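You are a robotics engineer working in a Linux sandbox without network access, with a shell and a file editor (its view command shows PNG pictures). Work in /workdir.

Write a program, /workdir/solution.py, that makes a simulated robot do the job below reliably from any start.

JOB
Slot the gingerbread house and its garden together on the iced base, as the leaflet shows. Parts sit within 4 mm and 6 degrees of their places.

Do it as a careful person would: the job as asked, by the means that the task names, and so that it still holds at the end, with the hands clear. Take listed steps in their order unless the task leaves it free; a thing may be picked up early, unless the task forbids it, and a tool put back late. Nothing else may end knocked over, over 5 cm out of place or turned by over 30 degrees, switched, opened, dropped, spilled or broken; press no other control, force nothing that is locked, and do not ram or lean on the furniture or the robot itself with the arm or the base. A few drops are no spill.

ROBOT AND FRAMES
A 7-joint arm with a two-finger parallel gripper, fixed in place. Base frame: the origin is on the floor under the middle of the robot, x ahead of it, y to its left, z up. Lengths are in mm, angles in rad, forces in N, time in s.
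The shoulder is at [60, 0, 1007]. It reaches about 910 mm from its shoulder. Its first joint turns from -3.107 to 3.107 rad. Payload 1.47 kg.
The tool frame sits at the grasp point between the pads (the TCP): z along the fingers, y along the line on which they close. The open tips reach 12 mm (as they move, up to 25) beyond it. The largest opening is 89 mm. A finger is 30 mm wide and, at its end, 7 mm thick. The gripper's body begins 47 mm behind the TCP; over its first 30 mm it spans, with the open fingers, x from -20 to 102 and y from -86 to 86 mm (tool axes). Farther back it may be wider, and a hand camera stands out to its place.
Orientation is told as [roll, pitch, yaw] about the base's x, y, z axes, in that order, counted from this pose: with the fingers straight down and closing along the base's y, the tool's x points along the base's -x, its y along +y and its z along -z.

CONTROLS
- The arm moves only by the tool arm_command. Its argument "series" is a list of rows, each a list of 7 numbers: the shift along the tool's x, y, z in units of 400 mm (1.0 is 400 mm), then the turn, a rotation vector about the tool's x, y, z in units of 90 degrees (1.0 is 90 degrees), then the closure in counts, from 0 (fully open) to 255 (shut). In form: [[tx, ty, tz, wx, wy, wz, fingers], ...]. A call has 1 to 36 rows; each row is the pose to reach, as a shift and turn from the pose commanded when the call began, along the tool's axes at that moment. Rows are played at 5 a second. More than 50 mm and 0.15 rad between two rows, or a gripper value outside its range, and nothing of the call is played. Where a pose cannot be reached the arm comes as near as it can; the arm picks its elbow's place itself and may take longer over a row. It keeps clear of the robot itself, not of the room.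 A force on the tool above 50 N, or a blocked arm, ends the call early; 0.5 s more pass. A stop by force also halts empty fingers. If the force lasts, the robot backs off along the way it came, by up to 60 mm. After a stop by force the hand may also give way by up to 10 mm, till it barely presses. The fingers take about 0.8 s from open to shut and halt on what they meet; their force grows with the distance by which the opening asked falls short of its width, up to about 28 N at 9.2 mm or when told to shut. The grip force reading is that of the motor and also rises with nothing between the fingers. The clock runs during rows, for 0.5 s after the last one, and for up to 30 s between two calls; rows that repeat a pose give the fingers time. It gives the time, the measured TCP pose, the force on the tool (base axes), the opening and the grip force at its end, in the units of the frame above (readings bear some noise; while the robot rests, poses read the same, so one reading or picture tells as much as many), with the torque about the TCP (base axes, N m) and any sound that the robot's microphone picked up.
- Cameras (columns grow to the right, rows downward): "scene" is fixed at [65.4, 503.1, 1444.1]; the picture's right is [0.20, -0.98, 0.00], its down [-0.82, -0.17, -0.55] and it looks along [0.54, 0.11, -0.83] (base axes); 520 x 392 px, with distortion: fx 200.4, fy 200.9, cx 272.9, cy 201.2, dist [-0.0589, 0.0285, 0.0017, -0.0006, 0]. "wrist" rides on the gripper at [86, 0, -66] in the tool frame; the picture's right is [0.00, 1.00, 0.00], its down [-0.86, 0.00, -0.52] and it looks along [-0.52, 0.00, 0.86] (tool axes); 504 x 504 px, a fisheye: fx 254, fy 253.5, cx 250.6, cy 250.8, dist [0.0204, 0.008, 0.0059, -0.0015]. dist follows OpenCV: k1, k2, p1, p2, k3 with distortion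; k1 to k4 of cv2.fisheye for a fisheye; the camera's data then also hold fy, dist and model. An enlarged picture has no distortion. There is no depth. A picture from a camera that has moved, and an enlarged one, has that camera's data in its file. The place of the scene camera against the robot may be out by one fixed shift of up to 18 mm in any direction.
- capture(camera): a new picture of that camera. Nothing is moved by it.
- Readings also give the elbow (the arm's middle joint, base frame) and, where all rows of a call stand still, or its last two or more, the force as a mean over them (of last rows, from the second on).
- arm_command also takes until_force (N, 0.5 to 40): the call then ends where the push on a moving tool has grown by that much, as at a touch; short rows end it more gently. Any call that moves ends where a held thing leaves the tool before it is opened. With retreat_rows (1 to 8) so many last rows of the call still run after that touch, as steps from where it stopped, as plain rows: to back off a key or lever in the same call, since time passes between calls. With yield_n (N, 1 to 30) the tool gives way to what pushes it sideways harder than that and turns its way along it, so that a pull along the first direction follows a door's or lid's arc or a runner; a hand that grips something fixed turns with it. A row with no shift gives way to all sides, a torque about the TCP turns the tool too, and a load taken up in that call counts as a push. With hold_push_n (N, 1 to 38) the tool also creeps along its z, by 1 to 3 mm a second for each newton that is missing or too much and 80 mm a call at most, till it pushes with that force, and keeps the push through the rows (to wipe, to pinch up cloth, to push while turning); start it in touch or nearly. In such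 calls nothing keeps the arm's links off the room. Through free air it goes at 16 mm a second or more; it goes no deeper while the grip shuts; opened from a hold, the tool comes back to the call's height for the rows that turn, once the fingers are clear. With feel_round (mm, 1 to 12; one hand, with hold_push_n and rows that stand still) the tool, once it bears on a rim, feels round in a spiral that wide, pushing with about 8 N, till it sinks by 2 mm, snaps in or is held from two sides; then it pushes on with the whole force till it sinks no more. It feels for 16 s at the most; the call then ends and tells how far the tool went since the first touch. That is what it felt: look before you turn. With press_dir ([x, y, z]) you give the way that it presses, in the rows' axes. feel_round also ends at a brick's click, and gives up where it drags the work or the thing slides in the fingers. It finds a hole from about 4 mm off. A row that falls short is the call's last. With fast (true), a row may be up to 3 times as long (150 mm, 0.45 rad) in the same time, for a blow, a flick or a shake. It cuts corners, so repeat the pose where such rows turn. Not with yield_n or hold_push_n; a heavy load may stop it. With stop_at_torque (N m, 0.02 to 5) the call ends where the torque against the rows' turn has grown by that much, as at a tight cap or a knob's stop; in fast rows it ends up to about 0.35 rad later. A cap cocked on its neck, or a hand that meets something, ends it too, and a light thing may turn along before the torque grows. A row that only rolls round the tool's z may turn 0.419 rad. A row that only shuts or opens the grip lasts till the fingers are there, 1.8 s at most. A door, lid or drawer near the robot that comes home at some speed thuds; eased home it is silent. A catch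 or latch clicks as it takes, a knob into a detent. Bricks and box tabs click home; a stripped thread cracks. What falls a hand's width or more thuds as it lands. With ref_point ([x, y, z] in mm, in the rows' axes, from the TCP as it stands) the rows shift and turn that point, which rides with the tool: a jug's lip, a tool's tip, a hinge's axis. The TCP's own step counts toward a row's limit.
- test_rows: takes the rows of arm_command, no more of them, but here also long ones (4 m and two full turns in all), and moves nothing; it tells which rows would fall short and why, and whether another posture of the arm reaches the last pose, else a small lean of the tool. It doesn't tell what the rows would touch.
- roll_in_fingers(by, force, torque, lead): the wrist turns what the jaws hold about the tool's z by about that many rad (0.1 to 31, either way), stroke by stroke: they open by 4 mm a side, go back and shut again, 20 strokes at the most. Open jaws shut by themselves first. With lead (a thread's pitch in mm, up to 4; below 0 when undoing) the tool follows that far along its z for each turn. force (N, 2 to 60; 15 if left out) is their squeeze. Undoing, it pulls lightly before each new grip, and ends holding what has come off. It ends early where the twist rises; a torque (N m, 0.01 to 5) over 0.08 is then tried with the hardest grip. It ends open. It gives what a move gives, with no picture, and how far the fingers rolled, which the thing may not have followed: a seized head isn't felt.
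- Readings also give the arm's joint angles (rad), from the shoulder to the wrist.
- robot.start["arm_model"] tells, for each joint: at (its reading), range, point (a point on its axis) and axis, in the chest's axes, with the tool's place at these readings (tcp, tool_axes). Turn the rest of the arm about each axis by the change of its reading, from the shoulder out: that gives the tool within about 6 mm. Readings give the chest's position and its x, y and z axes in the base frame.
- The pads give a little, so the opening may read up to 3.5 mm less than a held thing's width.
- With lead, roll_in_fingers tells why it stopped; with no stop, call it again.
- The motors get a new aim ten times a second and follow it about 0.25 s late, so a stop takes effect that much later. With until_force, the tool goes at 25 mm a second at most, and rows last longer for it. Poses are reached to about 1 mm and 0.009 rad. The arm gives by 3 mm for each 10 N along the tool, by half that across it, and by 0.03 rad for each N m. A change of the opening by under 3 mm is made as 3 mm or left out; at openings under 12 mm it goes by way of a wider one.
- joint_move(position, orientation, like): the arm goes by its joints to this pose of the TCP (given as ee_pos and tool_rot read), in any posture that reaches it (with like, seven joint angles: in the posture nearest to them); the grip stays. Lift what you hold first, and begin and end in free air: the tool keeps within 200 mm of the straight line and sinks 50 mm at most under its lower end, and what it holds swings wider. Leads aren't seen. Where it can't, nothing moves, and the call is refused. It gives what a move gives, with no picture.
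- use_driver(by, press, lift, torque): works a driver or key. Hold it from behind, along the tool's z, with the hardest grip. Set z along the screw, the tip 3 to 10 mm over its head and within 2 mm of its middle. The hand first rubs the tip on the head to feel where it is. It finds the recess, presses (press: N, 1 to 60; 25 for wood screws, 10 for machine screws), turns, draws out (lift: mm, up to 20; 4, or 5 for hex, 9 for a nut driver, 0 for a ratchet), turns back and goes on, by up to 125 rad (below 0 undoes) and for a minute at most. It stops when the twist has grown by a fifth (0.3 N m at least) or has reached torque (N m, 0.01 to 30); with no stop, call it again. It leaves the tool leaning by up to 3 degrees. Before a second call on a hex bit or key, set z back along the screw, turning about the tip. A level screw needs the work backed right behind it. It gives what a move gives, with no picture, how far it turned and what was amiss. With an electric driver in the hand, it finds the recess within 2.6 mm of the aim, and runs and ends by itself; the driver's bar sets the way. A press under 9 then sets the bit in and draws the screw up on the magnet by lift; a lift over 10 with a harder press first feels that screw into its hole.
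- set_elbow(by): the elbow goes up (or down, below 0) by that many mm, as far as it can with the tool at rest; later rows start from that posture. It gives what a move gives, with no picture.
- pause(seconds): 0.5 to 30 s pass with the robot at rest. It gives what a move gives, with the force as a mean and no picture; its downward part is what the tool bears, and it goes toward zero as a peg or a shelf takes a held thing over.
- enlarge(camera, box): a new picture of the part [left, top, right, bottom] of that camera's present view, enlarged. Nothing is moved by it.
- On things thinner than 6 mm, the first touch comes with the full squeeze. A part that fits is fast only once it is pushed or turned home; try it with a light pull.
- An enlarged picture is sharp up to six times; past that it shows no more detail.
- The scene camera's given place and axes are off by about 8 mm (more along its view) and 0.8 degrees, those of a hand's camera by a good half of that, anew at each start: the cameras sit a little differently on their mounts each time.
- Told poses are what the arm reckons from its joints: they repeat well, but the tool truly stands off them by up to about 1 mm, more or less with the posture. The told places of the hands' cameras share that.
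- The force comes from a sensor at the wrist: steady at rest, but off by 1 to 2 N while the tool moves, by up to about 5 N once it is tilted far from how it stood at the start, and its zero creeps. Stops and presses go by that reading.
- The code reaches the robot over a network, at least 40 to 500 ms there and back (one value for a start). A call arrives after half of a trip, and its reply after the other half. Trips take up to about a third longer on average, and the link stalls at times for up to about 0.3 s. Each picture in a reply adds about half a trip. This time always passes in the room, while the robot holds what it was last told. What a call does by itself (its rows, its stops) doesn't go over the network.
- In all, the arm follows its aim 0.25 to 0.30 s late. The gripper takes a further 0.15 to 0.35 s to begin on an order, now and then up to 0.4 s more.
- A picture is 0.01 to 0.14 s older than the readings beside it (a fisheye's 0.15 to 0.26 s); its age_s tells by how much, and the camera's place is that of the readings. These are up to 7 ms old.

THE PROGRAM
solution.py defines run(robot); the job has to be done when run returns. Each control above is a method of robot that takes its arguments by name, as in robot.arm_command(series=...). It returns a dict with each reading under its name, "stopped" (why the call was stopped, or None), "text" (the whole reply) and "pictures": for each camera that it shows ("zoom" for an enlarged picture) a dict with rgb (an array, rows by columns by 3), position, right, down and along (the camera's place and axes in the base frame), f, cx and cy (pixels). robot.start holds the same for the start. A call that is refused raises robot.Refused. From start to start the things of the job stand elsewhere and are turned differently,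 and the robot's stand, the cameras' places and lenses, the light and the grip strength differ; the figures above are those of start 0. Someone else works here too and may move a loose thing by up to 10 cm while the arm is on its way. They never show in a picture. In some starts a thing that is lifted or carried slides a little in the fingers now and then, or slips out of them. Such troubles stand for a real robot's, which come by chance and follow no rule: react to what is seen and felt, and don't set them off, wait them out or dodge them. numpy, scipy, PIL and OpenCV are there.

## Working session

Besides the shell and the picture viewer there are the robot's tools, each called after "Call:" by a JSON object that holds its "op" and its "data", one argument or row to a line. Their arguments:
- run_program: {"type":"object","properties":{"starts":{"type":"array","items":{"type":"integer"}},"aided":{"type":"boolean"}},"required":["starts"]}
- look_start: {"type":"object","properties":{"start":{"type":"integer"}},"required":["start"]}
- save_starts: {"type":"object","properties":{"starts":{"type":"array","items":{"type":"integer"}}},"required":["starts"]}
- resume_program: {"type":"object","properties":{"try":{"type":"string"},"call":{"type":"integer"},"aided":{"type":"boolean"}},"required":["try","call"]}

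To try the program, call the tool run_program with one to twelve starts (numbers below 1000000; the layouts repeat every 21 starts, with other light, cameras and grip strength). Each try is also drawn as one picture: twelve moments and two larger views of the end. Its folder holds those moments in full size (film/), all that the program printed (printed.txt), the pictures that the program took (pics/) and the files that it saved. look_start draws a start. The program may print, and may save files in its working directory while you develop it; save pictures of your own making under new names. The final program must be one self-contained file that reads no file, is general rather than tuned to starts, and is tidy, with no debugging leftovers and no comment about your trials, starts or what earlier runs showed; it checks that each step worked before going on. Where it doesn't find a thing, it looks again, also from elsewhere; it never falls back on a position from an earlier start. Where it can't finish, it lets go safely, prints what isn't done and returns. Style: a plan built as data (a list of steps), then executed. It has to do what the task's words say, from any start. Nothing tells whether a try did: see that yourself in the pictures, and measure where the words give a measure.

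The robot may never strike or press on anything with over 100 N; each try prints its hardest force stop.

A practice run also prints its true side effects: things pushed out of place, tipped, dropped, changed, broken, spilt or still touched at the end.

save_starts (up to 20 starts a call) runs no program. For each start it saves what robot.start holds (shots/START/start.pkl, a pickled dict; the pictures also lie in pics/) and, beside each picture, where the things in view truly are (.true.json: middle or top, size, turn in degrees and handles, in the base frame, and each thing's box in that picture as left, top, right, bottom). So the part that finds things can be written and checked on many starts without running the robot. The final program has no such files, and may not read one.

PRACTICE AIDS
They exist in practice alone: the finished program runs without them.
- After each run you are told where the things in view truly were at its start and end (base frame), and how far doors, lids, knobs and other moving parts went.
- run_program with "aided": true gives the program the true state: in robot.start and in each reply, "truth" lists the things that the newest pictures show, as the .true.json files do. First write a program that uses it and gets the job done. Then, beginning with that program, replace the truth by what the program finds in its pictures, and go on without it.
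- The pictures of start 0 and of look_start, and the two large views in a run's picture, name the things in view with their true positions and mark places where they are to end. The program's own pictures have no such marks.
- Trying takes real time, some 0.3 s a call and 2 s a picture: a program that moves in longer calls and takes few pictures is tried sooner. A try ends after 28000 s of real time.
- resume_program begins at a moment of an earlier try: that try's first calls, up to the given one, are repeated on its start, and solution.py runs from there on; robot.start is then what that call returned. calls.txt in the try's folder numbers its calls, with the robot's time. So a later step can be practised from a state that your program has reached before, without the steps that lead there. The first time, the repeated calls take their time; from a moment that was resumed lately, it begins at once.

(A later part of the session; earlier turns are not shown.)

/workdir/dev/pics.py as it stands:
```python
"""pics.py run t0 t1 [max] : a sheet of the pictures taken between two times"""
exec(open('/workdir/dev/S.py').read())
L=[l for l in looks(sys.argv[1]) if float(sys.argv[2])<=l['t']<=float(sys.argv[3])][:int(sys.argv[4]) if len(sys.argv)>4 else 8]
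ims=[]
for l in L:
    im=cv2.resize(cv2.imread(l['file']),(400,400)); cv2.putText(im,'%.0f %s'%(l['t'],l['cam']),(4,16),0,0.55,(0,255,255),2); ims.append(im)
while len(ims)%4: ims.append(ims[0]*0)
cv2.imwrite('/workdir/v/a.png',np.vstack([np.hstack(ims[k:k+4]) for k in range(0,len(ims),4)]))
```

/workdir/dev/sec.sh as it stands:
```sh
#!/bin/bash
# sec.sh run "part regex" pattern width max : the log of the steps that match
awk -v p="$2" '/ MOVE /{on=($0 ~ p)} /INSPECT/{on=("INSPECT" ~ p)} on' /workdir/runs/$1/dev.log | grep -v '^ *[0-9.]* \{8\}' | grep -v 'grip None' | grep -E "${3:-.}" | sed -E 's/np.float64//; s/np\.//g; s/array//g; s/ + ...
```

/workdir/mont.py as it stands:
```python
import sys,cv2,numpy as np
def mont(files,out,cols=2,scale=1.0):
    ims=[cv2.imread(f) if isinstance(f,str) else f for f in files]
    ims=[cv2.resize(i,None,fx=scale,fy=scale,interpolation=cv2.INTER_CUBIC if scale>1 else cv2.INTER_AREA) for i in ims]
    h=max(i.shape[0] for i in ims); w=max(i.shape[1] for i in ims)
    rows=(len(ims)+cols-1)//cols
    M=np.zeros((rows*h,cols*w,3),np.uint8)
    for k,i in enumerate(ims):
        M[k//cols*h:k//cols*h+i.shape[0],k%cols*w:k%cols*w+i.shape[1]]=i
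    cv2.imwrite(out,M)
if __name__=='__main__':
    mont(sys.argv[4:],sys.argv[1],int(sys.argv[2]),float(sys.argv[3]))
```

```bash
cd /workdir && for s in 1 3 6 7; do dev/sec.sh 032_start$s "cane" "examined|DONE" 130 6; done; cat dev/t30.py; cat dev/S.py
```

```text
 982.1 examined True [-0.5 0.1 -0.1 -0.7 5.3 -0.3] TRUE [ 0.3 -0.1 0.5] yaw -0.3 tilt 6
 994.8 examined True [-0.1 -0.5 -0.4 -1.1 5.2 -2.3] TRUE [0. 0.6 0.7] yaw 1.7 tilt 6
1047.8 examined True [ 1.9 0.5 0.2 -0.1 -1.9 0.3] TRUE [ 1.5 0.6 -1.2] yaw 0.1 tilt 6
1047.8 DONE left candy cane [ 1.89 0.52 0.23 -0.13 -1.85 0.29]
1095.2 examined True [ 1.9 -0. -0.2 0.2 -1.8 -0.9] TRUE [-0.4 0.3 -0.7] yaw 1.2 tilt 6
1095.2 DONE right candy cane [ 1.88 -0.02 -0.16 0.16 -1.75 -0.93]
1139.8 examined True [-0.3 -0.2 -0.3 -1. 5.2 -0.9] TRUE [-0.6 0.2 0.7] yaw 0.9 tilt 6
1147.8 examined True [ 0.1 -0.8 -0.2 -1.8 4.6 -0.4] TRUE [-0.7 0.5 0.6] yaw 0.5 tilt 6
1191.0 examined True [-0.3 -0.1 -0.2 0. 5.2 -1.4] TRUE [-0.4 -0.6 0.7] yaw 1.4 tilt 6
1198.6 examined True [ 0.1 -0.7 -0.3 -0.7 4.6 -1. ] TRUE [-0.6 -0.3 0.6] yaw 1.0 tilt 6
1270.9 examined True [-0.3 0. -0.3 -1.3 5.3 -2.1] TRUE [-0.5 0. 0.7] yaw 1.1 tilt 6
1278.8 examined True [ 0.1 -0.5 -0.3 -2.1 4.7 -2.3] TRUE [-0.8 0.4 0.6] yaw 1.4 tilt 6
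1214.1 examined True [ 1.1 -0.5 -0.4 -0.3 -0.5 -1.1] TRUE [-2.7 0.1 0.9] yaw 1.6 tilt 1
1214.1 DONE left candy cane [ 1.09 -0.52 -0.44 -0.27 -0.46 -1.13]
1260.1 examined True [-0.4 0.3 -0.4 0.3 5.2 0.8] TRUE [-0.2 0.2 0.9] yaw -1.1 tilt 6
1266.5 examined True [-0.3 0.5 -0.3 0.6 5.2 2.6] TRUE [0.2 0.2 0.8] yaw -3.0 tilt 6
1309.0 examined True [-0.5 0. -0.4 -0.7 5.2 1.3] TRUE [-0.1 0.7 0.8] yaw -0.7 tilt 6
1317.7 examined True [-0.2 0.2 -0.3 -0.3 4.8 0.8] TRUE [-0.1 1.6 0.7] yaw -0.1 tilt 6
 911.1 examined True [ 3.1 0. 0.5 -0.1 -4.3 -0. ] TRUE [ 0.7 0.5 -3.3] yaw -0.4 tilt 6
 911.1 DONE left candy cane [ 3.06 0.04 0.46 -0.07 -4.33 -0.05]
 955.9 examined True [-0.6 0.5 -0.2 1. 5.2 0.9] TRUE [-1.3 0.6 -1.2] yaw -0.3 tilt 6
 968.0 examined True [-0.4 1. -0.3 1.7 5.1 2.9] TRUE [-0.8 -0.1 -1. ] yaw -2.4 tilt 6
1014.8 examined True [-0.7 0.4 -0.1 0.4 5.2 1. ] TRUE [-1.5 0.2 -1.2] yaw -0.4 tilt 6
1026.7 examined True [-0.4 1. -0.4 1.2 5.1 3.2] TRUE [-0.8 -0.3 -1. ] yaw -2.7 tilt 6
exec(open('/workdir/dev/S.py').read())
L=looks('032_start1')
ims=[]
for l in L:
    if l['fit'] in (112,113,127,128,129,130) and l['cam']=='wrist':
        nxt=[m for m in L if m['fit']>l['fit']][0]
        B=lbodies(nxt if l['fit'] in (127,128,129) else l); c=B['left candy cane']; v=lview(l)
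        e=carry(inverse(c.pose),v.pose[:3,3]); print(l['fit'],e, v.focus[0]/np.linalg.norm(e))
        if abs(unit(e-(9,0,33))[1])>0.35:
            im=ortho(v,c.pose@UPRIGHT,-15,35,-5,75,9)
            for s in CANE.solids:
                pass
            ims.append(grid(im,-15,35,-5,75,9,step=5,lab=10))
cv2.imwrite('v/a.png',np.hstack(ims[:4]))
"""offline helpers on top of the sources"""
import glob,sys,os,json,pickle,time
for _f in sorted(glob.glob('/workdir/src/[0-9]*.py')): exec(compile(open(_f).read(),_f,'exec'),globals())
sys.path.insert(0,'/workdir')
from mont import mont
np.set_printoptions(precision=2,suppress=True,linewidth=200)
def loadpic(f):
    d=json.load(open(f[:-4]+'.json'))
    for k in ('position','right','down','along','dist'):
        if k in d: d[k]=np.array(d[k],float)
    d['rgb']=cv2.imread(f)[...,::-1].copy(); d['file']=f; return d
def loadrun(r,kind=''):
    return [loadpic(f) for f in sorted(glob.glob(f'/workdir/runs/{r}/pics/*{kind}.png'),key=lambda f:int(os.path.basename(f).split('_')[0]))]
MOUNT0=pose(Rotation.from_matrix(np.array([[0,1,0],[-0.8557,0,-0.5175],[-0.5175,0,0.8557]]).T).as_matrix(),[86.15,0.1,-66.4])
def wview(pic,cam,w=89):
    tool=Frame(told_pose(pic)@inverse(MOUNT0)); return View(pic,cam,tool,Body('hand',hand(int(round(w)))[0],np.eye(4),tool))
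def draw(view,outlines,s=1.0):
    im=cv2.resize(np.ascontiguousarray(view.picture['rgb'][...,::-1]),None,fx=s,fy=s,interpolation=cv2.INTER_CUBIC)
    for o in outlines:
        if o.view is not view: continue
        u=view.project(carry(o.body.pose,o.points)); m=o.matched() if o.places is not None else np.zeros(len(u))
        for k,(p,g) in enumerate(zip(u,m)):
            cv2.circle(im,tuple(np.round(((p+.5)*s-.5)*4).astype(int).tolist()),4,(255,255,0) if g>.3 else (255,0,255),-1,cv2.LINE_AA,2)
    return im
def ortho(view,T,x0,x1,y0,y1,s):
    xs=np.arange(x0,x1,1/s)+.5/s; ys=np.arange(y1,y0,-1/s)-.5/s
    A,B=np.meshgrid(xs,ys); u=view.project(carry(T,np.stack([A,B,0*A],-1))).astype(np.float32)
    return cv2.remap(np.ascontiguousarray(view.picture['rgb'][...,::-1]),u[...,0],u[...,1],cv2.INTER_CUBIC)
def grid(im,x0,x1,y0,y1,s,step=10,lab=20):
    ov=im.copy()
    for x in range(int(np.ceil(x0/step))*step,int(x1)+1,step):
        u=int(round((x-x0)*s-.5)); cv2.line(ov,(u,0),(u,im.shape[0]),(255,255,0),1)
    for y in range(int(np.ceil(y0/step))*step,int(y1)+1,step):
        v=int(round((y1-y)*s-.5)); cv2.line(ov,(0,v),(im.shape[1],v),(255,255,0),1)
    im=cv2.addWeighted(ov,0.3,im,0.7,0)
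    for x in range(int(np.ceil(x0/lab))*lab,int(x1)+1,lab): cv2.putText(im,str(x),(int((x-x0)*s)+1,12),0,0.4,(0,255,255),1)
    for y in range(int(np.ceil(y0/lab))*lab,int(y1)+1,lab): cv2.putText(im,str(y),(1,int((y1-y)*s)-2),0,0.4,(0,255,255),1)
    return im
def looks(run):
    """the views that Eyes.look took, with the bodies as then believed"""
    L=pickle.load(open(f'/workdir/runs/{run}/looks.pkl','rb'))
    files=sorted(glob.glob(f'/workdir/runs/{run}/pics/*.png'),key=lambda f:int(os.path.basename(f).split('_')[0]))
    files=[f for f in files if not os.path.basename(f).startswith('000_')]
    files=files[len(files)-len(L):]
    for l,f in zip(L,files): l['file']=f
    return L
def lview(l):
    c=Camera(l['camlocal']); c.gains=l['gains']
    return View(loadpic(l['file']),c,Frame(l['carrier']),Body('hand',hand(l['w'])[l['cam']=='scene'],l['hand']))
def lbodies(l):
    sh={s.label:s.kind.shape for s in PLAN}|dict(table=TABLE,base=BASE,rack=RACK,tray=TRAY,leaflet=LEAFLET)
    B={n:Body(n,sh[n],T) for n,T,p in l['bodies']}
    for n,T,p in l['bodies']:
        if p in B: B[n].put(T,B[p])
    return B
```

```bash
cd /workdir && dev/sec.sh 032_start4 "left fence" "MOVE|TROUBLE|STOP|examined|RECOG|grip|closed|PROBE|DONE" 150 70
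```

```text
1655.9 MOVE left fence
1655.9 grip (([ 0., 0., 42.]), ([1., 0., 0.]), 'lean 0 0 cost 2.2', 'w', (6.0), 'to', ([-78., -94., -9.])) 0.3s
1664.2 TROUBLE the arm didn't get through
1667.9 TROUBLE the arm didn't get through
1671.5 TROUBLE the arm didn't get through
1675.2 TROUBLE the arm didn't get through
1678.9 TROUBLE the arm didn't get through
1682.7 TROUBLE the arm didn't get through
1686.7 TROUBLE the arm didn't get through
1690.4 TROUBLE the arm didn't get through
1694.1 TROUBLE the arm didn't get through
1697.8 TROUBLE the arm didn't get through
1701.2 TROUBLE the arm didn't get through
1704.8 TROUBLE the arm didn't get through
1708.5 TROUBLE the arm didn't get through
1737.7 examined True [-173.2 64.1 -2.4 1.9 -0.1 -6.2] TRUE [ 0.3 -0.5 0.7] yaw -0.4 tilt 0
1737.7 grip (([ 0., 0., 42.]), ([1., 0., 0.]), 'lean 2 0 cost 2.4', 'w', (6.0), 'to', ([-78., -94., -9.])) 0.3s
1754.1 closed 4.8 F 26.4 joints [ 0.16 0.53 0.49 1.95 -0.37 0.74 2.58]
1776.9 STOP  9: forcee [-0.4, -0.4, 1.1] w 4.8
1776.9 PROBE [0. 0.] at [-0.18 0.99 0.46 0.47 -0.06 -0.18] F [ 0.01 -0.2 1.2 ] end 1.2
1783.0 examined True [-0.1 1. -0.8 0.7 -0.2 -0.1] TRUE [ 1.2 -0.2 0.9] yaw -0.5 tilt 0
1783.0 DONE left fence [-0.13 1.04 -0.77 0.65 -0.19 -0.1 ]
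```

```bash
cd /workdir && dev/sec.sh 032_start4 "right candy" "MOVE|TROUBLE|STOP|examined|RECOG|grip|closed|PROBE|DONE|FAIL|way_up|SHORT" 170 80; dev/sec.sh 032_start4 "left fence" "." 250 14
```

```text
 971.9 MOVE right candy cane
 971.9 grip (([12., 0., 72.]), ([-1. , 0. , 0.2]), 'lean 12 10 cost 3.8', 'w', (8.0), 'to', ([ 34., -58., -9.])) 0.4s
 988.3 closed 8.1 F 28.0 joints [ 0.18 0.4 -0.78 2.09 0.57 0.96 -2.53]
1010.2 STOP  5: forcee [0.0, 0.1, 0.1] w 8.1
1010.2 PROBE [0. 0.] at [ 1.07 0.33 4.26 0.03 -2.05 0.09] F [-0.29 -0.21 -0.2 ] end 0.2
1023.7 STOP  6: forcee [-0.1, 0.4, -0.1] w 8.1
1023.7 PROBE [-0.1 0. ] at [ 0.88 0.28 2.91 0.21 -2.15 0.03] F [-0.49 -0.21 -0.5 ] end 0.2
1029.8 examined False [-0. 0. 0. -0. -0. -0.] TRUE [ 1.5 0.3 -0.4] yaw 0.4 tilt 6
1029.8 TROUBLE the right candy cane isn't where it was put
1047.7 examined True [-0.3 0.9 -0.4 1.1 5.1 2.4] TRUE [-0.4 -0.3 0.8] yaw -1.9 tilt 6
1047.7 grip (([12., 0., 72.]), ([-1. , 0. , 0.2]), 'lean 15 10 cost 3.9', 'w', (8.0), 'to', ([ 34., -58., -9.])) 0.6s
1068.6 closed 8.1 F 28.0 joints [ 0.84 0.11 -0.93 2.43 0.55 0.74 -2.07]
1087.3 STOP  4: forcee [0.2, 2.6, -0.3] w 8.1
1087.3 PROBE [0. 0.] at [ 0.26 0.46 4.89 -0.1 -1.75 0.21] F [-2.6 0.13 -0.4 ] end 0.4
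1103.5 STOP  4: forcee [0.2, 0.4, 0.3] w 8.1
1103.5 PROBE [-0.6 0. ] at [ 0.32 0.11 3.7 -0.1 -2.22 0.03] F [-0.4 0.09 0.3 ] end 0.6
1109.5 examined False [-0. 0. 0. 0. -0. -0.] TRUE [ 2.4 -0.9 -0.6] yaw 0.4 tilt 6
1109.5 TROUBLE the right candy cane isn't where it was put
1127.2 examined True [-0.3 0.8 -0.4 1.3 5.1 2.5] TRUE [ 0.6 -1.1 0.9] yaw -2.1 tilt 6
1127.2 grip (([12., 0., 72.]), ([-1. , 0. , 0.2]), 'lean 15 10 cost 3.9', 'w', (8.0), 'to', ([ 34., -58., -9.])) 0.6s
1149.4 closed 8.1 F 27.7 joints [ 0.3 0.08 -0.39 2.43 0.46 0.72 -2.01]
1169.2 STOP  9: forcee [0.1, 1.7, 0.7] w 8.1
1169.2 PROBE [0. 0.] at [ 1.38 0.43 0.95 -0.05 -2.34 0.37] F [-1.2 -0.03 0.3 ] end -0.1
1175.0 examined False [-0. 0. 0. -0. 0. 0.] TRUE [ 2.3 0. -0.4] yaw 0.4 tilt 6
1175.0 TROUBLE the right candy cane isn't where it was put
1192.8 examined True [-0.3 1. -0.5 1.3 5.1 2.5] TRUE [ 0.5 -0.3 1. ] yaw -2.1 tilt 6
1192.8 grip (([12., 0., 72.]), ([-1. , 0. , 0.2]), 'lean 15 10 cost 3.9', 'w', (8.0), 'to', ([ 34., -58., -9.])) 0.6s
1213.7 closed 8.1 F 27.8 joints [ 0.38 0.08 -0.47 2.43 0.48 0.72 -2.02]
1217.1 STOP  3: the held thing left the tool; the commanded pose is [0.4, 0.3, 0.3] w 0.0
1217.1 TROUBLE the arm didn't get through
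1235.8 examined False [-0. 0. 0. -0. 0. 0.] 
1250.0 RECOGNISE (True_, True_) [466. 16. 768.] [463.1 -10.5 765.2] [ 0.03 1. -0.03] TRUE [-0.7 -0.1 1.7] yaw -0.1 tilt 90
1281.0 examined True [ 0.8 -3.7 13.2 75.1 59.2 58.8] TRUE [-0.6 1.2 1.9] yaw 1.2 tilt 90
1281.0 grip (([ 0., 25., 20.]), ([ 0. , 0.3, -1. ]), 'lean 15 15 cost 17.1', 'w', (8.0), 'to', ([251., -27., -0.])) 1.0s
1281.0 grip (([ 0., 25., 45.]), ([ 0. , 0.7, -0.7]), 'lean 45 45 cost 21.6', 'w', (8.0), 'to', ([ 34., -58., -9.])) 3.3s
1302.5 closed 8.1 F 27.8 joints [ 0.15 0.1 -0.21 2.52 0.57 0.53 -1.89]
1302.5 way_up [ 0. 23.43 18.74]
1319.4 STOP  2: the force on the tool passed its limit at 50 N (the [-0.2, -0.1, 0.7] w 8.1
1319.4 PROBE [0. 0.] at [-0.58 -0.52 -1.06 -0.17 0.05 -0.17] F [0.09 0.04 0.1 ] end -0.0
1325.4 examined True [220.4 65.4 13.7 90.1 -20.8 -13.5] TRUE [-0.9 -0.1 0. ] yaw 0.3 tilt 90
1325.4 TROUBLE no grip suits the right candy cane
1341.1 RECOGNISE (True_, True_) [ 493. -193. 768.] [ 493.1 -192.5 763.9] [ 0.02 1. -0.02] TRUE [-0.5 0.1 0.2] yaw 0.1 tilt 90
1371.3 examined True [220.2 65.6 12.5 88.5 -17. -17.1] TRUE [-0.6 0.2 0.1] yaw 0.1 tilt 90
1371.3 grip (([ 0., 25., 45.]), ([ 0. , 0.7, -0.7]), 'lean 45 45 cost 21.5', 'w', (8.0), 'to', ([ 34., -58., -9.])) 3.3s
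1389.8 closed 8.1 F 28.2 joints [-0.97 0.52 0.65 2.74 0.29 -0.86 -0.4 ]
1389.8 way_up [ 0. 0. 30.]
1417.3 PROBE [0. 0.] at [ 0.47 -0.46 7.31 -0.23 -0.09 -0.37] F [-0.62 -0.14 4.2 ] end 0.0
1428.1 PROBE [-0.2 0.4] at [-0.31 -0.16 7.53 -0.26 0.09 -0.16] F [-0.03 -0.13 2.1 ] end -0.0
1439.3 PROBE [0. 0.8] at [ 0.04 0.43 8.25 0.01 0.19 -0.02] F [ 0.43 -0.32 1.5 ] end -0.2
1450.1 PROBE [-0.2 -1.2] at [ 0.31 -1.41 7.66 -0.03 -0.13 0.01] F [ 0.43 -0.32 1.7 ] end 0.3
1461.0 PROBE [0. 1.3] at [ 0.35 0.92 7.91 0.21 -0.07 -0.19] F [-0.87 2.18 7.1 ] end 0.0
1471.3 PROBE [-0.4 1.6] at [-0.75 1.2 7.86 -0.33 0.23 -0.02] F [-0.1 0.54 3.8 ] end -0.0
1484.0 PROBE [0. 1.9] at [ 0.34 1.55 8.06 -0.19 0.02 -0.05] F [-0.17 0.84 4.1 ] end -0.0
1496.0 PROBE [-0.3 2.3] at [-0.13 2.05 7.45 -0.23 0.02 -0.16] F [-0.15 0.62 3.4 ] end -0.0
1508.5 PROBE [-0.9 2.3] at [-0.98 2.32 8.54 -0.02 0.02 0.05] F [0.17 0.11 1.9 ] end -0.0
1518.8 PROBE [0.3 2.8] at [ 0.33 2.19 7.72 -0.29 -0.03 -0.05] F [-0.72 0.4 4.7 ] end 0.0
1531.4 PROBE [-0.3 3.2] at [-0.18 2.95 7.94 -0.29 -0.02 0.11] F [-1. 0.47 6.3 ] end -0.0
1543.6 PROBE [-1.7 1.7] at [-1.53 1.39 7.67 -0.26 -0.16 0.05] F [-1.16 0.7 4.5 ] end 0.0
1556.4 PROBE [-1.5 3.3] at [-1.54 3.56 8.42 -0.17 0.24 -0.24] F [-0.03 1.17 3.6 ] end -0.0
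1565.5 PROBE [-0.9 4.3] at [-0.87 4.26 8.18 -0.07 -0.05 -0.29] F [-0.64 0.07 1.9 ] end 0.1
1575.0 PROBE [-2. 4.4] at [-3.6 3.86 9.25 0.35 0.08 -0.19] F [-8.93 5.64 32.15] end 0.1
1583.4 STOP  3: the force on the tool passed its limit at 50 N (the [-1.3, 0.1, -0.7] w 8.1
1583.4 PROBE [-3.2 4.5] at [-5.72 4.33 9.85 0.6 0.78 0.07] F [-0.03 1.16 -1.1 ] end -0.1
1597.0 PROBE [-3.3 4.6] at [-3.7 4.49 8.26 -0.33 0.04 -0.09] F [-0.42 0.1 3. ] end 0.1
1606.0 STOP  3: the force on the tool passed its limit at 50 N (the [2.0, -2.4, 2.1] w 8.1
1606.0 PROBE [-2.8 4.6] at [-4.2 3.83 7.9 0.7 0.59 0.38] F [-0.36 -3.32 1.5 ] end 0.0
1606.8 STOP  2: the force on the tool passed its limit at 50 N (the [-4.1, -3.6, 10.8] w 8.1
1616.3 PROBE [-2.8 4.2] at [-2.54 4.17 8.61 -0.33 0.02 -0.3 ] F [-0.8 1.04 4.7 ] end 0.0
1626.8 PROBE [-4.5 4.3] at [-4.29 4.54 6.94 -0.11 -0.1 -0.29] F [-0.57 1.3 3.8 ] end -0.0
1628.5 TROUBLE the right candy cane won't go in
1635.0 TROUBLE the right candy cane can't be put in its place
1635.0 FAILED right candy cane
1646.9 STOP  9: forcee [-0.9, -0.8, 0.9] w 8.1
1655.9 MOVE left fence
1655.9 grip (([ 0., 0., 42.]), ([1., 0., 0.]), 'lean 0 0 cost 2.2', 'w', (6.0), 'to', ([-78., -94., -9.])) 0.3s
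1659.0 elbow [ 2.04 -0.57 -1.29 1.64 2.6 -1.66 -2.52] [ 2.08 -0.09 -1.87 1.6 3.06 -1.52 -3.05] 1.5s
1659.0 route [0. 0. 0.] [-0. 0. 0.] 0.1s
1662.5 SHORT [ 62.78 -0.72 -37.03 0.08 -0.23 -18.98] [ 3.06 -1.14 -1.62 1.26 2. -1.65 -0.58] 3.491, -2.443] chest position: [0.1, 0.0, 1007.0] chest axes: [[1.0, 0.0, 0.0], [0.0, 1.0, 0.0], [0.0, 0.0, 1.0]] stops so far: 4, the hardest at 50 N
1663.4 elbow [ 3.06 -1.14 -1.62 1.26 2. -1.65 -0.58] [ 3.06 -1.14 -1.62 1.26 2. -1.65 -0.58] 0.9s
1664.2 SHORT [ 61.72 -0.37 -34.73 0.19 -0.31 -18.29] [ 3.06 -1.14 -1.63 1.26 2. -1.65 -0.57] 3.491, -2.443] chest position: [0.1, 0.0, 1007.0] chest axes: [[1.0, 0.0, 0.0], [0.0, 1.0, 0.0], [0.0, 0.0, 1.0]] stops so far: 4, the hardest at 50 N
1664.2 TROUBLE the arm didn't get through
1665.2 elbow [ 3.06 -1.14 -1.63 1.26 2. -1.65 -0.57] [ 3.06 -1.14 -1.63 1.26 2. -1.65 -0.57] 1.0s
1665.2 route [ 0. -0. 0.] [0. 0. 0.] 0.1s
1666.1 SHORT [111.19 116.38 60.3 0.26 -0.24 9.93] [ 3.07 -1.14 -1.63 1.26 2. -1.65 -0.57] 3.491, -2.443] chest position: [0.1, 0.0, 1007.0] chest axes: [[1.0, 0.0, 0.0], [0.0, 1.0, 0.0], [0.0, 0.0, 1.0]] stops so far: 4, the hardest at 50 N
1667.0 elbow [ 3.07 -1.14 -1.63 1.26 2. -1.65 -0.57] [ 3.07 -1.14 -1.63 1.26 2. -1.65 -0.57] 0.9s
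1667.0 route [-0. 0. 0.] [0. 0. 0.] 0.1s
1667.9 SHORT [111.4 116.67 59.5 0.7 -0.09 9.93] [ 3.06 -1.14 -1.62 1.27 1.99 -1.64 -0.56] 3.491, -2.443] chest position: [0.1, 0.0, 1007.0] chest axes: [[1.0, 0.0, 0.0], [0.0, 1.0, 0.0], [0.0, 0.0, 1.0]] stops so far: 4, the hardest at 50 N
```

```bash
cd /workdir && dev/sec.sh 032_start6 "back gable" "MOVE|TROUBLE|STOP.*left|examined|RECOG|grip|closed|PROBE|DONE|FAIL|way_up|SHORT|held" 150 60; echo; dev/sec.sh 032_start6 "snowman" "MOVE|TROUBLE|STOP.*left|examined|RECOG|grip|closed|PROBE|DONE|FAIL|way_up|SHORT|held" 150 30
```

```text
 258.9 MOVE back gable
 258.9 grip (([ 2., 0., 66.]), ([ 1. , 0. , -0.2]), 'lean 10 10 cost 0.4', 'w', (6.0), 'to', ([ 0., 80., -9.])) 0.8s
 275.1 closed 5.5 F 20.1 joints [ 0.67 1. -0.43 1.04 0.58 1.12 1.79]
 282.9 held [ 2.52 1.54 80.52 -0.02 0.35 0.01] IH [-0.5 -0.3 0. -0.1 -0. 0.1] w 5.1 TRUE [-1. 0.3 -5.2] yaw -0.2 tilt 1
 293.6 held [ 0.72 -0.31 14.16 0. -0.26 -0.07] IH [-0.5 -0.2 0. 0.1 -0. -0. ] w 5.1 TRUE [-1.6 0.1 -5.1] yaw -0.1 tilt 1
 295.3 PROBE [0. 0.] at [ 1.19 -0.42 12.95 0. 0.02 -0.07] F [1.11 0.19 4. ] end -2.5
 296.9 held [ 0.54 -0.02 14.99 -0.2 -0.29 -0.11] IH [-0.5 -0.2 0. 0.1 -0. -0. ] w 5.1 TRUE [-1.9 -0.1 -4.9] yaw -0.0 tilt 1
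 301.9 PROBE [0.7 0.4] at [ 0.21 0.33 12.89 0.19 0.51 -0.07] F [-0.99 -0.1 2.3 ] end -2.5
 303.5 held [ 0.66 0.75 15.2 0.27 -0.39 0.15] IH [-0.5 -0.3 0. -0. 0.5 0.1] w 5.1 TRUE [-1.3 0.2 -4.2] yaw -0.2 tilt 1
 312.4 PROBE [1.3 0.4] at [ 1.45 0.53 11.69 0.16 -0.04 0.06] F [ 1.41 -0. 3.1 ] end -2.5
 314.0 held [ 0.83 0.58 15.56 0.17 0.17 0.07] IH [-0.5 -0.3 0. -0. 0.1 0.1] w 5.1 TRUE [-0.8 -0.6 -4.3] yaw -0.2 tilt 1
 321.7 PROBE [2.3 0. ] at [ 2.47 0.28 5.86 -0. -0.23 -0.08] F [-0.3 0.1 1.6] end 2.5
 323.5 held [-0.75 -0.3 7.25 -0.16 1.38 -0.06] IH [ 0.7 -0.2 -6.3 0.1 -1.4 0. ] w 5.1 TRUE [-0.7 -0. 2.1] yaw 0.0 tilt 1
 332.9 PROBE [ 1.8 -0.3] at [ 1.52 -0.01 7.22 0.06 0.06 -0.16] F [-3.4 -0.1 2.8] end 2.5
 334.7 held [-0.45 0.34 12.47 0.03 -1.08 -0.24] IH [ 0.7 -0.2 -6.3 0.1 -0.5 0. ] w 5.1 TRUE [-0.7 -0.3 2.1] yaw 0.1 tilt 0
 338.1 SHORT [-0.95 -0.1 -2.96 0.16 -0.07 -0.28] [ 0.23 0.15 -0.14 2.24 0.05 0.94 0.04] turn about the tool's z of: [2.967, -3.142] chest position: [-
 338.1 PROBE [ 0.8 -0.8] at [ 0.29 -0.46 14.49 0.2 0.07 0.25] F [-1.4 0.31 3.2 ] end 2.5
 339.7 SHORT [ 0.13 -0.18 4.45 0.07 -0.07 0.17] [ 0.23 0.14 -0.14 2.24 0.04 0.93 0.05] allow a turn about the tool's z of: [2.967, -3.142] chest posit
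 339.7 held [-3.7 -0.47 14.67 0.14 0.35 -0.1 ] IH [ 0.7 -0.3 -6.3 0. -0.8 0. ] w 5.5 TRUE [-0.1 0.3 1.7] yaw 0.0 tilt 1
 342.8 SHORT [-1.28 1.06 -3.09 -0. -0.24 0.14] [ 0.23 0.15 -0.14 2.22 0.04 0.94 0.06] turn about the tool's z of: [2.967, -3.142] chest position: [-0.
 345.2 PROBE [0.6 1.1] at [ 1.16 1.07 10.26 -0.14 -0.17 -0.12] F [ 0.5 -1.3 1.4] end 2.5
 346.8 SHORT [ 1.56 0.16 2.98 -0.07 -0.12 0.08] [ 0.23 0.16 -0.14 2.23 0.04 0.93 0.06] allow a turn about the tool's z of: [2.967, -3.142] chest posit
 346.8 held [ 1.18 0.95 11.66 -0.08 0.06 -0.44] IH [ 0.7 -0.2 -6.3 -0. -0.8 0. ] w 5.1 TRUE [-1.4 -0.1 2.7] yaw -0.0 tilt 4
 354.5 PROBE [ 0.3 -1.1] at [ 0.75 -0.77 10.46 0.14 -0.17 0.17] F [-0.6 0.8 2.1] end 2.5
 356.1 held [-1.01 -0.92 14.4 0.03 0.01 0.18] IH [ 0.7 -0.3 -6.3 0. -0.8 0. ] w 5.1 TRUE [-1.1 -0.3 3. ] yaw 0.4 tilt 4
 358.8 PROBE [0. 0.2] at [-1.24 -0.33 11.2 -0.14 0.36 0.09] F [-2.11 -1.59 1.4 ] end -0.4
 360.4 held [ 0.31 0.13 15.27 -0.12 0.25 0.09] IH [ 0.7 -0.2 -6.3 0.1 -0.8 0. ] w 5.1 TRUE [-1. -0.3 3.4] yaw 0.5 tilt 4
 363.5 PROBE [-0.4 -1.1] at [-0.41 -1.06 10.66 -0.12 0.02 0.09] F [1.1 0.19 1.9 ] end 2.5
 365.1 held [ 0.34 -0.34 15.46 0.21 2.43 -0.28] IH [-3. -0.4 -5.3 -0.1 -3.4 0.1] w 5.1 TRUE [-5.4 -0.4 1.8] yaw -0.2 tilt 3
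 373.1 PROBE [-0.3 -0.2] at [-0.36 -0.02 8.45 0.03 0.03 -0.03] F [-0.9 -0.09 1.8 ] end 2.5
 374.7 held [ 3.11 -0.08 13.75 -0.01 -0.07 -0.14] IH [-3. -0.3 -5.3 -0.1 -3.4 0.1] w 5.1 TRUE [-5.4 -0.1 1.9] yaw -0.3 tilt 1
 380.1 PROBE [-0.3 -1.5] at [-0.26 -1.68 8.06 0.05 -0.18 -0.14] F [-0.49 0.9 2.7 ] end 2.5
 381.7 held [ 3.92 -1.6 12.51 -0.14 0.03 -0.24] IH [-3. -0.2 -5.3 0.1 -3.2 -0. ] w 5.1 TRUE [-5. 0.4 1.5] yaw -0.2 tilt 0
 384.7 SHORT [ 3.22 0.19 -2.15 -0.14 0.89 -0.03] [ 0.23 0.09 -0.14 2.32 0.03 0.83 0.06] turn about the tool's z of: [2.967, -3.142] chest position: [0
 385.9 SHORT [ 1.43 0.48 -3.54 0.14 0.66 -0.03] [ 0.23 0.09 -0.14 2.32 0.03 0.84 0.05] turn about the tool's z of: [2.967, -3.142] chest position: [0.
 385.9 PROBE [-0.9 -0.8] at [ 1.78 -1.1 13.57 0.15 -0.66 0.01] F [ 7.21 -0.56 4.37] end -2.5
 387.5 SHORT [-0.76 0.16 3.17 0.11 -0.66 0.15] [ 0.23 0.09 -0.14 2.31 0.03 0.87 0.06] turn about the tool's z of: [2.967, -3.142] chest position: [0.2
 387.5 held [-5.38 -0.81 15.54 0.18 3.29 -0.03] IH [-3. -0.4 -5.3 0. -6. 0. ] w 5.1 TRUE [-5.9 -0.1 2.5] yaw -0.4 tilt 5
 389.9 SHORT [-2.95 -0.58 0.55 -0.25 -0.77 -0.27] [ 0.23 0.07 -0.13 2.36 0.02 0.81 0.07] allow a turn about the tool's z of: [2.967, -3.142] chest pos
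 395.0 PROBE [0.3 0.7] at [ 0.15 0.56 9.66 0.18 0.37 -0.26] F [-2.9 -0.08 1.91] end -2.5
 396.6 held [ 0.92 0.9 16.26 0.35 -5.97 0.25] IH [ 1.1 -0.3 -2. -0. -0. 0.1] w 5.1 TRUE [-0.3 0.4 0.3] yaw 0.3 tilt 6
 407.1 PROBE [ 0.3 -2.2] at [ 0.15 -1.96 9.44 -0. 0.04 -0.21] F [-0.4 -0.6 2.5] end 2.5
 408.7 held [ 0.79 -2.18 13.82 -0.05 0.06 -0.19] IH [ 1.1 -0.3 -2. -0.1 0. 0.1] w 5.1 TRUE [-0.9 0.4 -0.6] yaw -0.3 tilt 0
 418.8 PROBE [-0.3 -0.5] at [-0.38 -0.03 0.53 0.17 0.17 0.05] F [0.1 0.3 0.4] end 0.7
 425.2 examined True [-0.8 -0.2 0.5 0.1 -0.1 -0.4] TRUE [ 0.2 0.2 -0.3] yaw -0.1 tilt 0
 425.2 DONE back gable [-0.77 -0.22 0.45 0.14 -0.08 -0.36]

 687.3 MOVE snowman
 687.3 grip (([ 0., 0., 51.]), ([0.5, 0.9, 0. ]), 'lean 0 0 cost 4.8', 'w', (22.6), 'to', ([-112., 70., -9.])) 5.3s
 710.5 closed 21.1 F 16.8 joints [-0.31 0.72 -0.43 1.59 0.37 0.9 2.02]
 710.5 way_up [ 0. 0. 30.]
 718.3 held [-0.56 0.86 26.09 0.39 -0.12 0.01] IH [-1.3 0.1 -0. 0.2 0.5 0. ] w 21.1 
 721.8 held [ 0.3 0.27 14.17 0.37 -0.13 0.11] IH [-1.3 0.1 -0. 0.2 0.5 0. ] w 21.1 
 733.1 PROBE [0. 0.] at [-0.13 -0.39 2.05 -0.13 0.03 -0.41] F [-0. -0.2 1.3] end -0.4
 743.7 examined True [ -0.1 -0.4 1.3 -0.4 -0.8 135. ] 
 756.7 examined True [-0.5 -0.7 1.5 -0. -0.1 14.7] 
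 756.7 grip (([ 0., 0., 51.]), ([0.5, 0.9, 0. ]), 'lean 0 0 cost 4.8', 'w', (22.6), 'to', ([-112., 70., -9.])) 0.2s
 775.1 closed 21.8 F 17.3 joints [ 0.2 0.42 -0.11 1.99 0.07 0.74 1.88]
 778.8 held [ 0.71 0.84 26.94 -0.15 0.17 0.27] IH [-0.8 0.1 -0. -0. -0.1 -0. ] w 21.8 
 782.5 held [ 0.36 -0.11 14.15 -0.18 0.16 0.37] IH [-0.8 0.1 -0. -0. -0.1 -0. ] w 21.8 
 795.2 PROBE [0. 0.] at [-0.34 0.33 2.76 0.08 0.28 0.09] F [ 0.4 -0. 0.2] end -0.8
 806.0 examined True [ -1. 0.2 1.3 1. -0.7 138.4] 
 819.0 examined True [-0.7 -0.2 1.5 0.2 0.1 0.8] 
 819.0 DONE snowman [-0.66 -0.22 1.47 0.17 0.05 0.77]
```

```bash
cd /workdir && for s in 1 7; do dev/sec.sh 032_start$s "left side wall" "MOVE|TROUBLE|STOP.*left|examined|RECOG|grip|closed|PROBE|DONE|FAIL|way_up|SHORT|held" 150 30; done; dev/sec.sh 032_start5 "left candy" "MOVE|TROUBLE|STOP.*left|examined|RECOG|grip|closed|PROBE|DONE|FAIL|way_up|SHORT|held" 130 36
```

```text
 144.1 MOVE left side wall
 144.1 grip (([22., 0., 66.]), ([-1. , 0. , 0.2]), 'lean 10 10 cost 2.5', 'w', (6.0), 'to', ([-45., 40., -9.])) 1.7s
 163.5 closed 4.8 F 26.2 joints [ 0.81 0.72 0.49 1.58 -0.21 0.82 -0.89]
 170.8 held [-0.64 1.33 27.17 0.24 0.12 0.13] IH [-0.6 -0. 0. -0. -0. 0. ] w 4.8 TRUE [-0.2 -0.5 0.4] yaw 0.1 tilt 0
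 175.1 held [ 0.06 -0.35 13.96 -0.24 -0.13 -0.33] IH [-0.6 0.2 0. -0. -0.1 0. ] w 4.8 TRUE [-0.1 -1.4 0.9] yaw -0.4 tilt 0
 191.4 PROBE [0. 0.] at [-0. 0.07 -0.71 0.21 -0.07 -0.13] F [-0.08 -0.06 0.9 ] end 2.5
 198.1 examined False [ 0. 0. 0. -0. -0. -0.] TRUE [-0.2 4.8 -0.1] yaw 0.3 tilt 13
 198.1 TROUBLE the left side wall isn't where it was put
 209.7 examined True [ 0.5 -0.8 0.6 -13. -0.1 0.1] TRUE [-0.2 -1.1 0.2] yaw 0.2 tilt 13
 209.7 grip (([ 0., 0., 51.]), ([-1., 0., 0.]), 'lean 13 0 cost 0.2', 'w', (6.0), 'to', ([-45., 40., -9.])) 0.7s
 223.6 closed 4.8 F 26.4 joints [ 0.63 0.85 0.31 1.33 0.01 1. -0.04]
 227.5 held [-0.63 0.28 27.3 -0.26 0.33 -0.26] IH [-0.2 0.1 -0. 0. 0. -0. ] w 4.8 TRUE [ 0.4 -0.6 -0.4] yaw 0.5 tilt 1
 231.8 held [ 0.6 -0.22 14.01 -0.24 -0.22 0.25] IH [-0.2 0.1 -0. -0.1 -0.1 -0. ] w 4.8 TRUE [ 0.1 -0.5 0.2] yaw -0.0 tilt 0
 245.0 PROBE [0. 0.] at [-0.05 0. -0.59 -0.18 -0.11 0.08] F [-0.22 -0.05 0.7 ] end 2.5
 251.6 examined True [ 0.5 -0.1 0.2 0. 0.1 0.2] TRUE [ 0.3 -0.5 0. ] yaw 0.0 tilt 0
 251.6 DONE left side wall [ 0.49 -0.08 0.23 0.01 0.09 0.24]
 147.0 MOVE left side wall
 147.0 grip (([22., 0., 66.]), ([-1. , 0. , 0.2]), 'lean 10 10 cost 2.8', 'w', (6.0), 'to', ([-45., 40., -9.])) 2.6s
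 167.4 closed 4.8 F 26.6 joints [ 0.91 0.74 0.33 1.48 -0.07 0.91 -1.31]
 174.4 held [ 0.35 0.89 26.52 -0.35 -0.33 0.01] IH [-0.3 -0. 0. -0. -0. 0.1] w 4.5 TRUE [-0.5 -1.3 -1.2] yaw -0.5 tilt 1
 178.5 held [-0.19 0.04 13.48 0.1 -0.61 0.04] IH [-0.3 -0.2 0. 0. -0.6 0.1] w 4.5 TRUE [-0.5 -0.8 -1.9] yaw -0.5 tilt 0
 190.5 PROBE [0. 0.] at [-0.13 0.29 -0.09 0.21 -0.04 0.13] F [-0.68 0.35 0.7 ] end 2.5
 197.0 examined False [ 0. -0. -0. -0. 0. -0.] TRUE [-0.3 -8. -2.4] yaw -0.4 tilt 16
 197.0 TROUBLE the left side wall isn't where it was put
 207.3 examined True [-0.2 0.8 0.3 15.7 0. 0.1] TRUE [ 0.3 -0.5 -1.3] yaw -0.4 tilt 16
 207.3 grip (([ 0., 0., 51.]), ([-1., 0., 0.]), 'lean 16 0 cost 0.2', 'w', (6.0), 'to', ([-45., 40., -9.])) 0.7s
 219.2 closed 4.5 F 26.1 joints [ 1.05 0.62 -0.09 1.67 -0.29 0.89 0.3 ]
 222.9 held [-0.14 -0.3 27.15 -0.34 -0.04 -0.05] IH [ 0.3 -0.3 -0.1 -0. -0. 0.1] w 4.5 TRUE [-0.6 -0.6 -0.6] yaw -0.4 tilt 0
 227.0 held [-0. -0.4 13.89 -0.31 -0.47 -0.08] IH [ 0.3 -0.4 -0.1 -0.1 -0.5 0. ] w 4.5 TRUE [-0.6 -0.5 -1.4] yaw -0.4 tilt 0
 239.3 PROBE [0. 0.] at [ 0.26 -0.53 -0.4 -0.14 0.16 0.04] F [-0.15 -0.12 1. ] end 2.5
 245.8 examined True [-0.3 -0.5 0.3 -0.2 -0.1 0.3] TRUE [ 0. -1.1 -1.6] yaw -0.7 tilt 0
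 245.8 DONE left side wall [-0.27 -0.53 0.28 -0.18 -0.08 0.28]
 949.4 MOVE left candy cane
 949.4 grip (([12., 0., 72.]), ([-1. , 0. , 0.2]), 'lean 12 10 cost 3.8', 'w', (8.0), 'to', ([-34., -58., -9.])) 3.7s
 966.2 closed 8.0 F 21.3 joints [ 0.59 -0.07 -0.97 2.56 0.21 0.71 -2.14]
 976.7 held [-0.16 -0.33 27.12 0.19 -0.47 0.03] IH [ 0.1 -0.3 0. -0. -0.2 0. ] w 8.0 TRUE [-1.1 0. 1.5] yaw -0.1 tilt 1
 982.0 held [-0.4 0.01 14.12 0.18 -0.04 0.08] IH [ 0. -0.3 -0. -0. -0.3 0. ] w 8.0 TRUE [-1.1 0.7 1.5] yaw -0.1 tilt 0
 993.6 PROBE [0. 0.] at [ 1.79 -0.57 -1.03 -0.27 -2.39 0.1 ] F [-0. 0.1 0.3] end -0.5
 999.4 examined True [ 3.2 -0.1 0.2 0.9 -4.6 1.2] TRUE [ 0.8 0.3 -1.2] yaw -1.2 tilt 6
1010.6 examined False [ 3.2 -0.1 0.2 0.9 -4.6 1.2] TRUE [ 0.8 0.3 -1.2] yaw -1.2 tilt 6
1010.6 grip (([14., 0., 68.]), ([ 0.9, 0. , -0.3]), 'lean 15 20 cost 4.1', 'w', (8.0), 'to', ([-34., -58., -9.])) 0.6s
1026.7 closed 8.0 F 21.9 joints [ 0.83 0.18 -0.34 2.29 -0.25 0.83 -0.93]
1030.0 held [-7.46 0.39 23.49 0.12 7.9 0.29] IH [ 0.3 -0. -4.7 -0. -8.1 -0. ] w 8.0 TRUE [4.1 0.1 4.1] yaw -0.4 tilt 10
1035.3 held [-0.54 -0.29 14.46 -0.13 0.17 0.27] IH [ 0.3 -0.1 -4.7 -0. -8.1 -0. ] w 8.0 TRUE [4.9 0.5 4. ] yaw -0.4 tilt 2
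1049.1 PROBE [0. 0.] at [ 2.1 -0.09 4.36 0.16 -2.3 0.1 ] F [-0.4 -0.4 1.3] end 0.5
1051.1 held [-0.78 1.17 13.31 0.18 -0. -0. ] IH [ 0.5 -0.3 -4.7 -0. -8.3 -0. ] w 8.0 TRUE [4.3 0.5 4.6] yaw -0.1 tilt 2
1061.7 PROBE [0. 0.] at [ 1.52 0.27 4.16 0.18 -2.18 -0. ] F [0.2 0.8 2.3] end -0.1
1063.8 held [-0.07 -0.4 13.34 -0.09 -0.21 -0.03] IH [ 0.8 -0.4 -4.6 -0.1 -8.4 -0. ] w 8.0 TRUE [4.6 0.1 5.2] yaw -0.1 tilt 2
1076.1 PROBE [0. 0.1] at [ 1.84 -0.63 3.86 0.01 -2.56 -0.22] F [0.4 0.2 1.2] end -0.5
1082.5 examined False [-0. -0. 0. 0. -0. -0.] 
1082.5 TROUBLE the left candy cane isn't where it was put
1098.2 examined False [-0. -0. 0. 0. 0. 0.] 
1116.2 RECOGNISE (True_, True_) [451. 157. 767.] [440.5 187.4 764.3] [ 0.02 -1. -0.02] TRUE [-1.2 -0.8 1.2] yaw -0.2 tilt 90
1140.4 examined True [ 5.7 4.7 13.2 -79.1 50.6 -50.4] TRUE [-1.1 -0.7 1.3] yaw -0.1 tilt 90
1140.4 grip (([ 0., -25., 45.]), ([0. , 0.7, 0.7]), 'lean 45 45 cost 16.4', 'w', (8.0), 'to', ([-34., -58., -9.])) 2.5s
1156.4 closed 8.0 F 22.4 joints [ 0.64 0.38 0.18 2.21 -0.89 1.13 -0.55]
1156.4 way_up [ 0. 0. 30.]
1166.7 held [ -1.4 -2.52 30.34 3.21 5.33 150.31] IH [-0.5 -0.7 3.8 1.4 4.3 0.2] w 8.0 TRUE [-0.5 -2.3 0.2] yaw -0.3 tilt 0
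1172.0 held [ -0.07 0.49 13.81 0. -0.09 150.27] IH [-0.4 -0.7 3.8 1.3 4.2 0.2] w 8.0 TRUE [-0.6 -2.2 -0.6] yaw -0.2 tilt 4
1178.0 PROBE [0. 0.] at [-0.06 0.1 9.01 0.16 -0.07 -0.29] F [ 0.63 -0.1 2.4 ] end -0.2
1179.7 held [ -0.18 -0.38 12.95 -0.04 -0.27 150.31] IH [-0.6 -0.8 3.8 1.3 4.1 0.2] w 8.0 TRUE [-0.7 -2.2 0.2] yaw -0.2 tilt 5
1187.4 PROBE [ 0.1 -0.8] at [-0.09 -0.66 8.53 0.21 0.22 0.02] F [ 0.31 -0.74 2.4 ] end -0.1
1189.1 held [ 0.32 0.47 13.64 -0.13 -0.72 149.92] IH [-1.1 -1. 3.9 1.3 3.9 0.2] w 8.0 TRUE [-0.2 -2.2 0.7] yaw -0.9 tilt 6
1199.9 PROBE [ 0.5 -1.2] at [ 0.55 -1.45 8.4 0.04 -0.02 -0.27] F [0.38 0.34 3. ] end 0.0
1201.6 held [ 0.25 1.39 13.11 -0.15 -0.17 149.83] IH [-1.3 -1. 3.9 1.3 3.8 0.2] w 8.0 TRUE [-0.2 -2.2 1.2] yaw -0.8 tilt 6
1207.8 PROBE [ 0.8 -0.1] at [ 0.46 -0.64 8.29 0.03 0.24 0.38] F [ 0.47 -0.42 2.1 ] end -0.2
1209.4 held [ -0.43 0.15 13.48 -0.18 -0.15 149.83] IH [-1.4 -1. 3.9 1.3 3.7 0.2] w 8.0 TRUE [-0.7 -2.6 1.1] yaw -0.8 tilt 6
1217.1 PROBE [0.7 0.4] at [1.07 0.55 8.14 0.43 0. 0.1 ] F [0.63 0.71 2. ] end -0.2
```

```bash
cd /workdir && dev/sec.sh 032_start1 "left side wall" "." 170 40 | sed -n 10,32p; python3 dev/pics.py 032_start1 170 199 6; grep -n "" runs/032_start1/calls.txt | awk '{print}' | sed -n 1,3p | cut -c1-200
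```

```text
 162.0 guarded True None [-0.2, 0.1, 0.0]
 163.5 closed 4.8 F 26.2 joints [ 0.81 0.72 0.49 1.58 -0.21 0.82 -0.89]
 165.9 route [ -0. 0. 160.] [ 0. 0. 35.] 0.4s
 170.8 fit023 0.7s base 1335/0.93 left_side_wall 136/0.97
 170.8 fit024 0.3s base 762/0.94 left_side_wall 95/0.95
 170.8 held [-0.64 1.33 27.17 0.24 0.12 0.13] IH [-0.6 -0. 0. -0. -0. 0. ] w 4.8 TRUE [-0.2 -0.5 0.4] yaw 0.1 tilt 0
 175.1 guarded True [-0.17 -0.62 14. -0.21 -0.05 -0.3 ] [-0.4, 0.2, -0.3]
 175.1 fit025 0.3s base 674/0.94 left_side_wall 95/0.95
 175.1 held [ 0.06 -0.35 13.96 -0.24 -0.13 -0.33] IH [-0.6 0.2 0. -0. -0.1 0. ] w 4.8 TRUE [-0.1 -1.4 0.9] yaw -0.4 tilt 0
 177.4 settle [-0.02 -0.19 13.79 0.21 -0.07 0.21]
 179.2 settle [ 0.23 -0.28 13.43 -0.29 -0.19 0.19]
 180.9 settle [-0.04 0.45 13.19 0.21 -0.07 -0.13]
 191.4 STOP  9: forcee [-0.3, 0.3, 0.5] w 4.8
 191.4 guarded False [-0. 0.07 -0.71 0.21 -0.07 -0.13] [-0.3, 0.3, 0.5]
 191.4 PROBE [0. 0.] at [-0. 0.07 -0.71 0.21 -0.07 -0.13] F [-0.08 -0.06 0.9 ] end 2.5
 194.9 route [0. 0. 0.] [0. 0. 0.] 0.1s
 198.1 fit026 0.8s base 1826/0.93 left_side_wall 157/0.36
 198.1 examined False [ 0. 0. 0. -0. -0. -0.] TRUE [-0.2 4.8 -0.1] yaw 0.3 tilt 13
 198.1 TROUBLE the left side wall isn't where it was put
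 198.1 route [0. 0. 0.] [0. 0. 0.] 0.1s
 201.4 fit027 0.6s base 1358/0.94 left_side_wall 7/0.03
 201.4 route [0. 0. 0.] [0. 0. 0.] 0.1s
 204.8 route [0. 0. 0.] [0. 0. 0.] 0.1s
1:1 2.0 s arm_command
2:2 9.1 s arm_command
3:3 9.2 s capture
```

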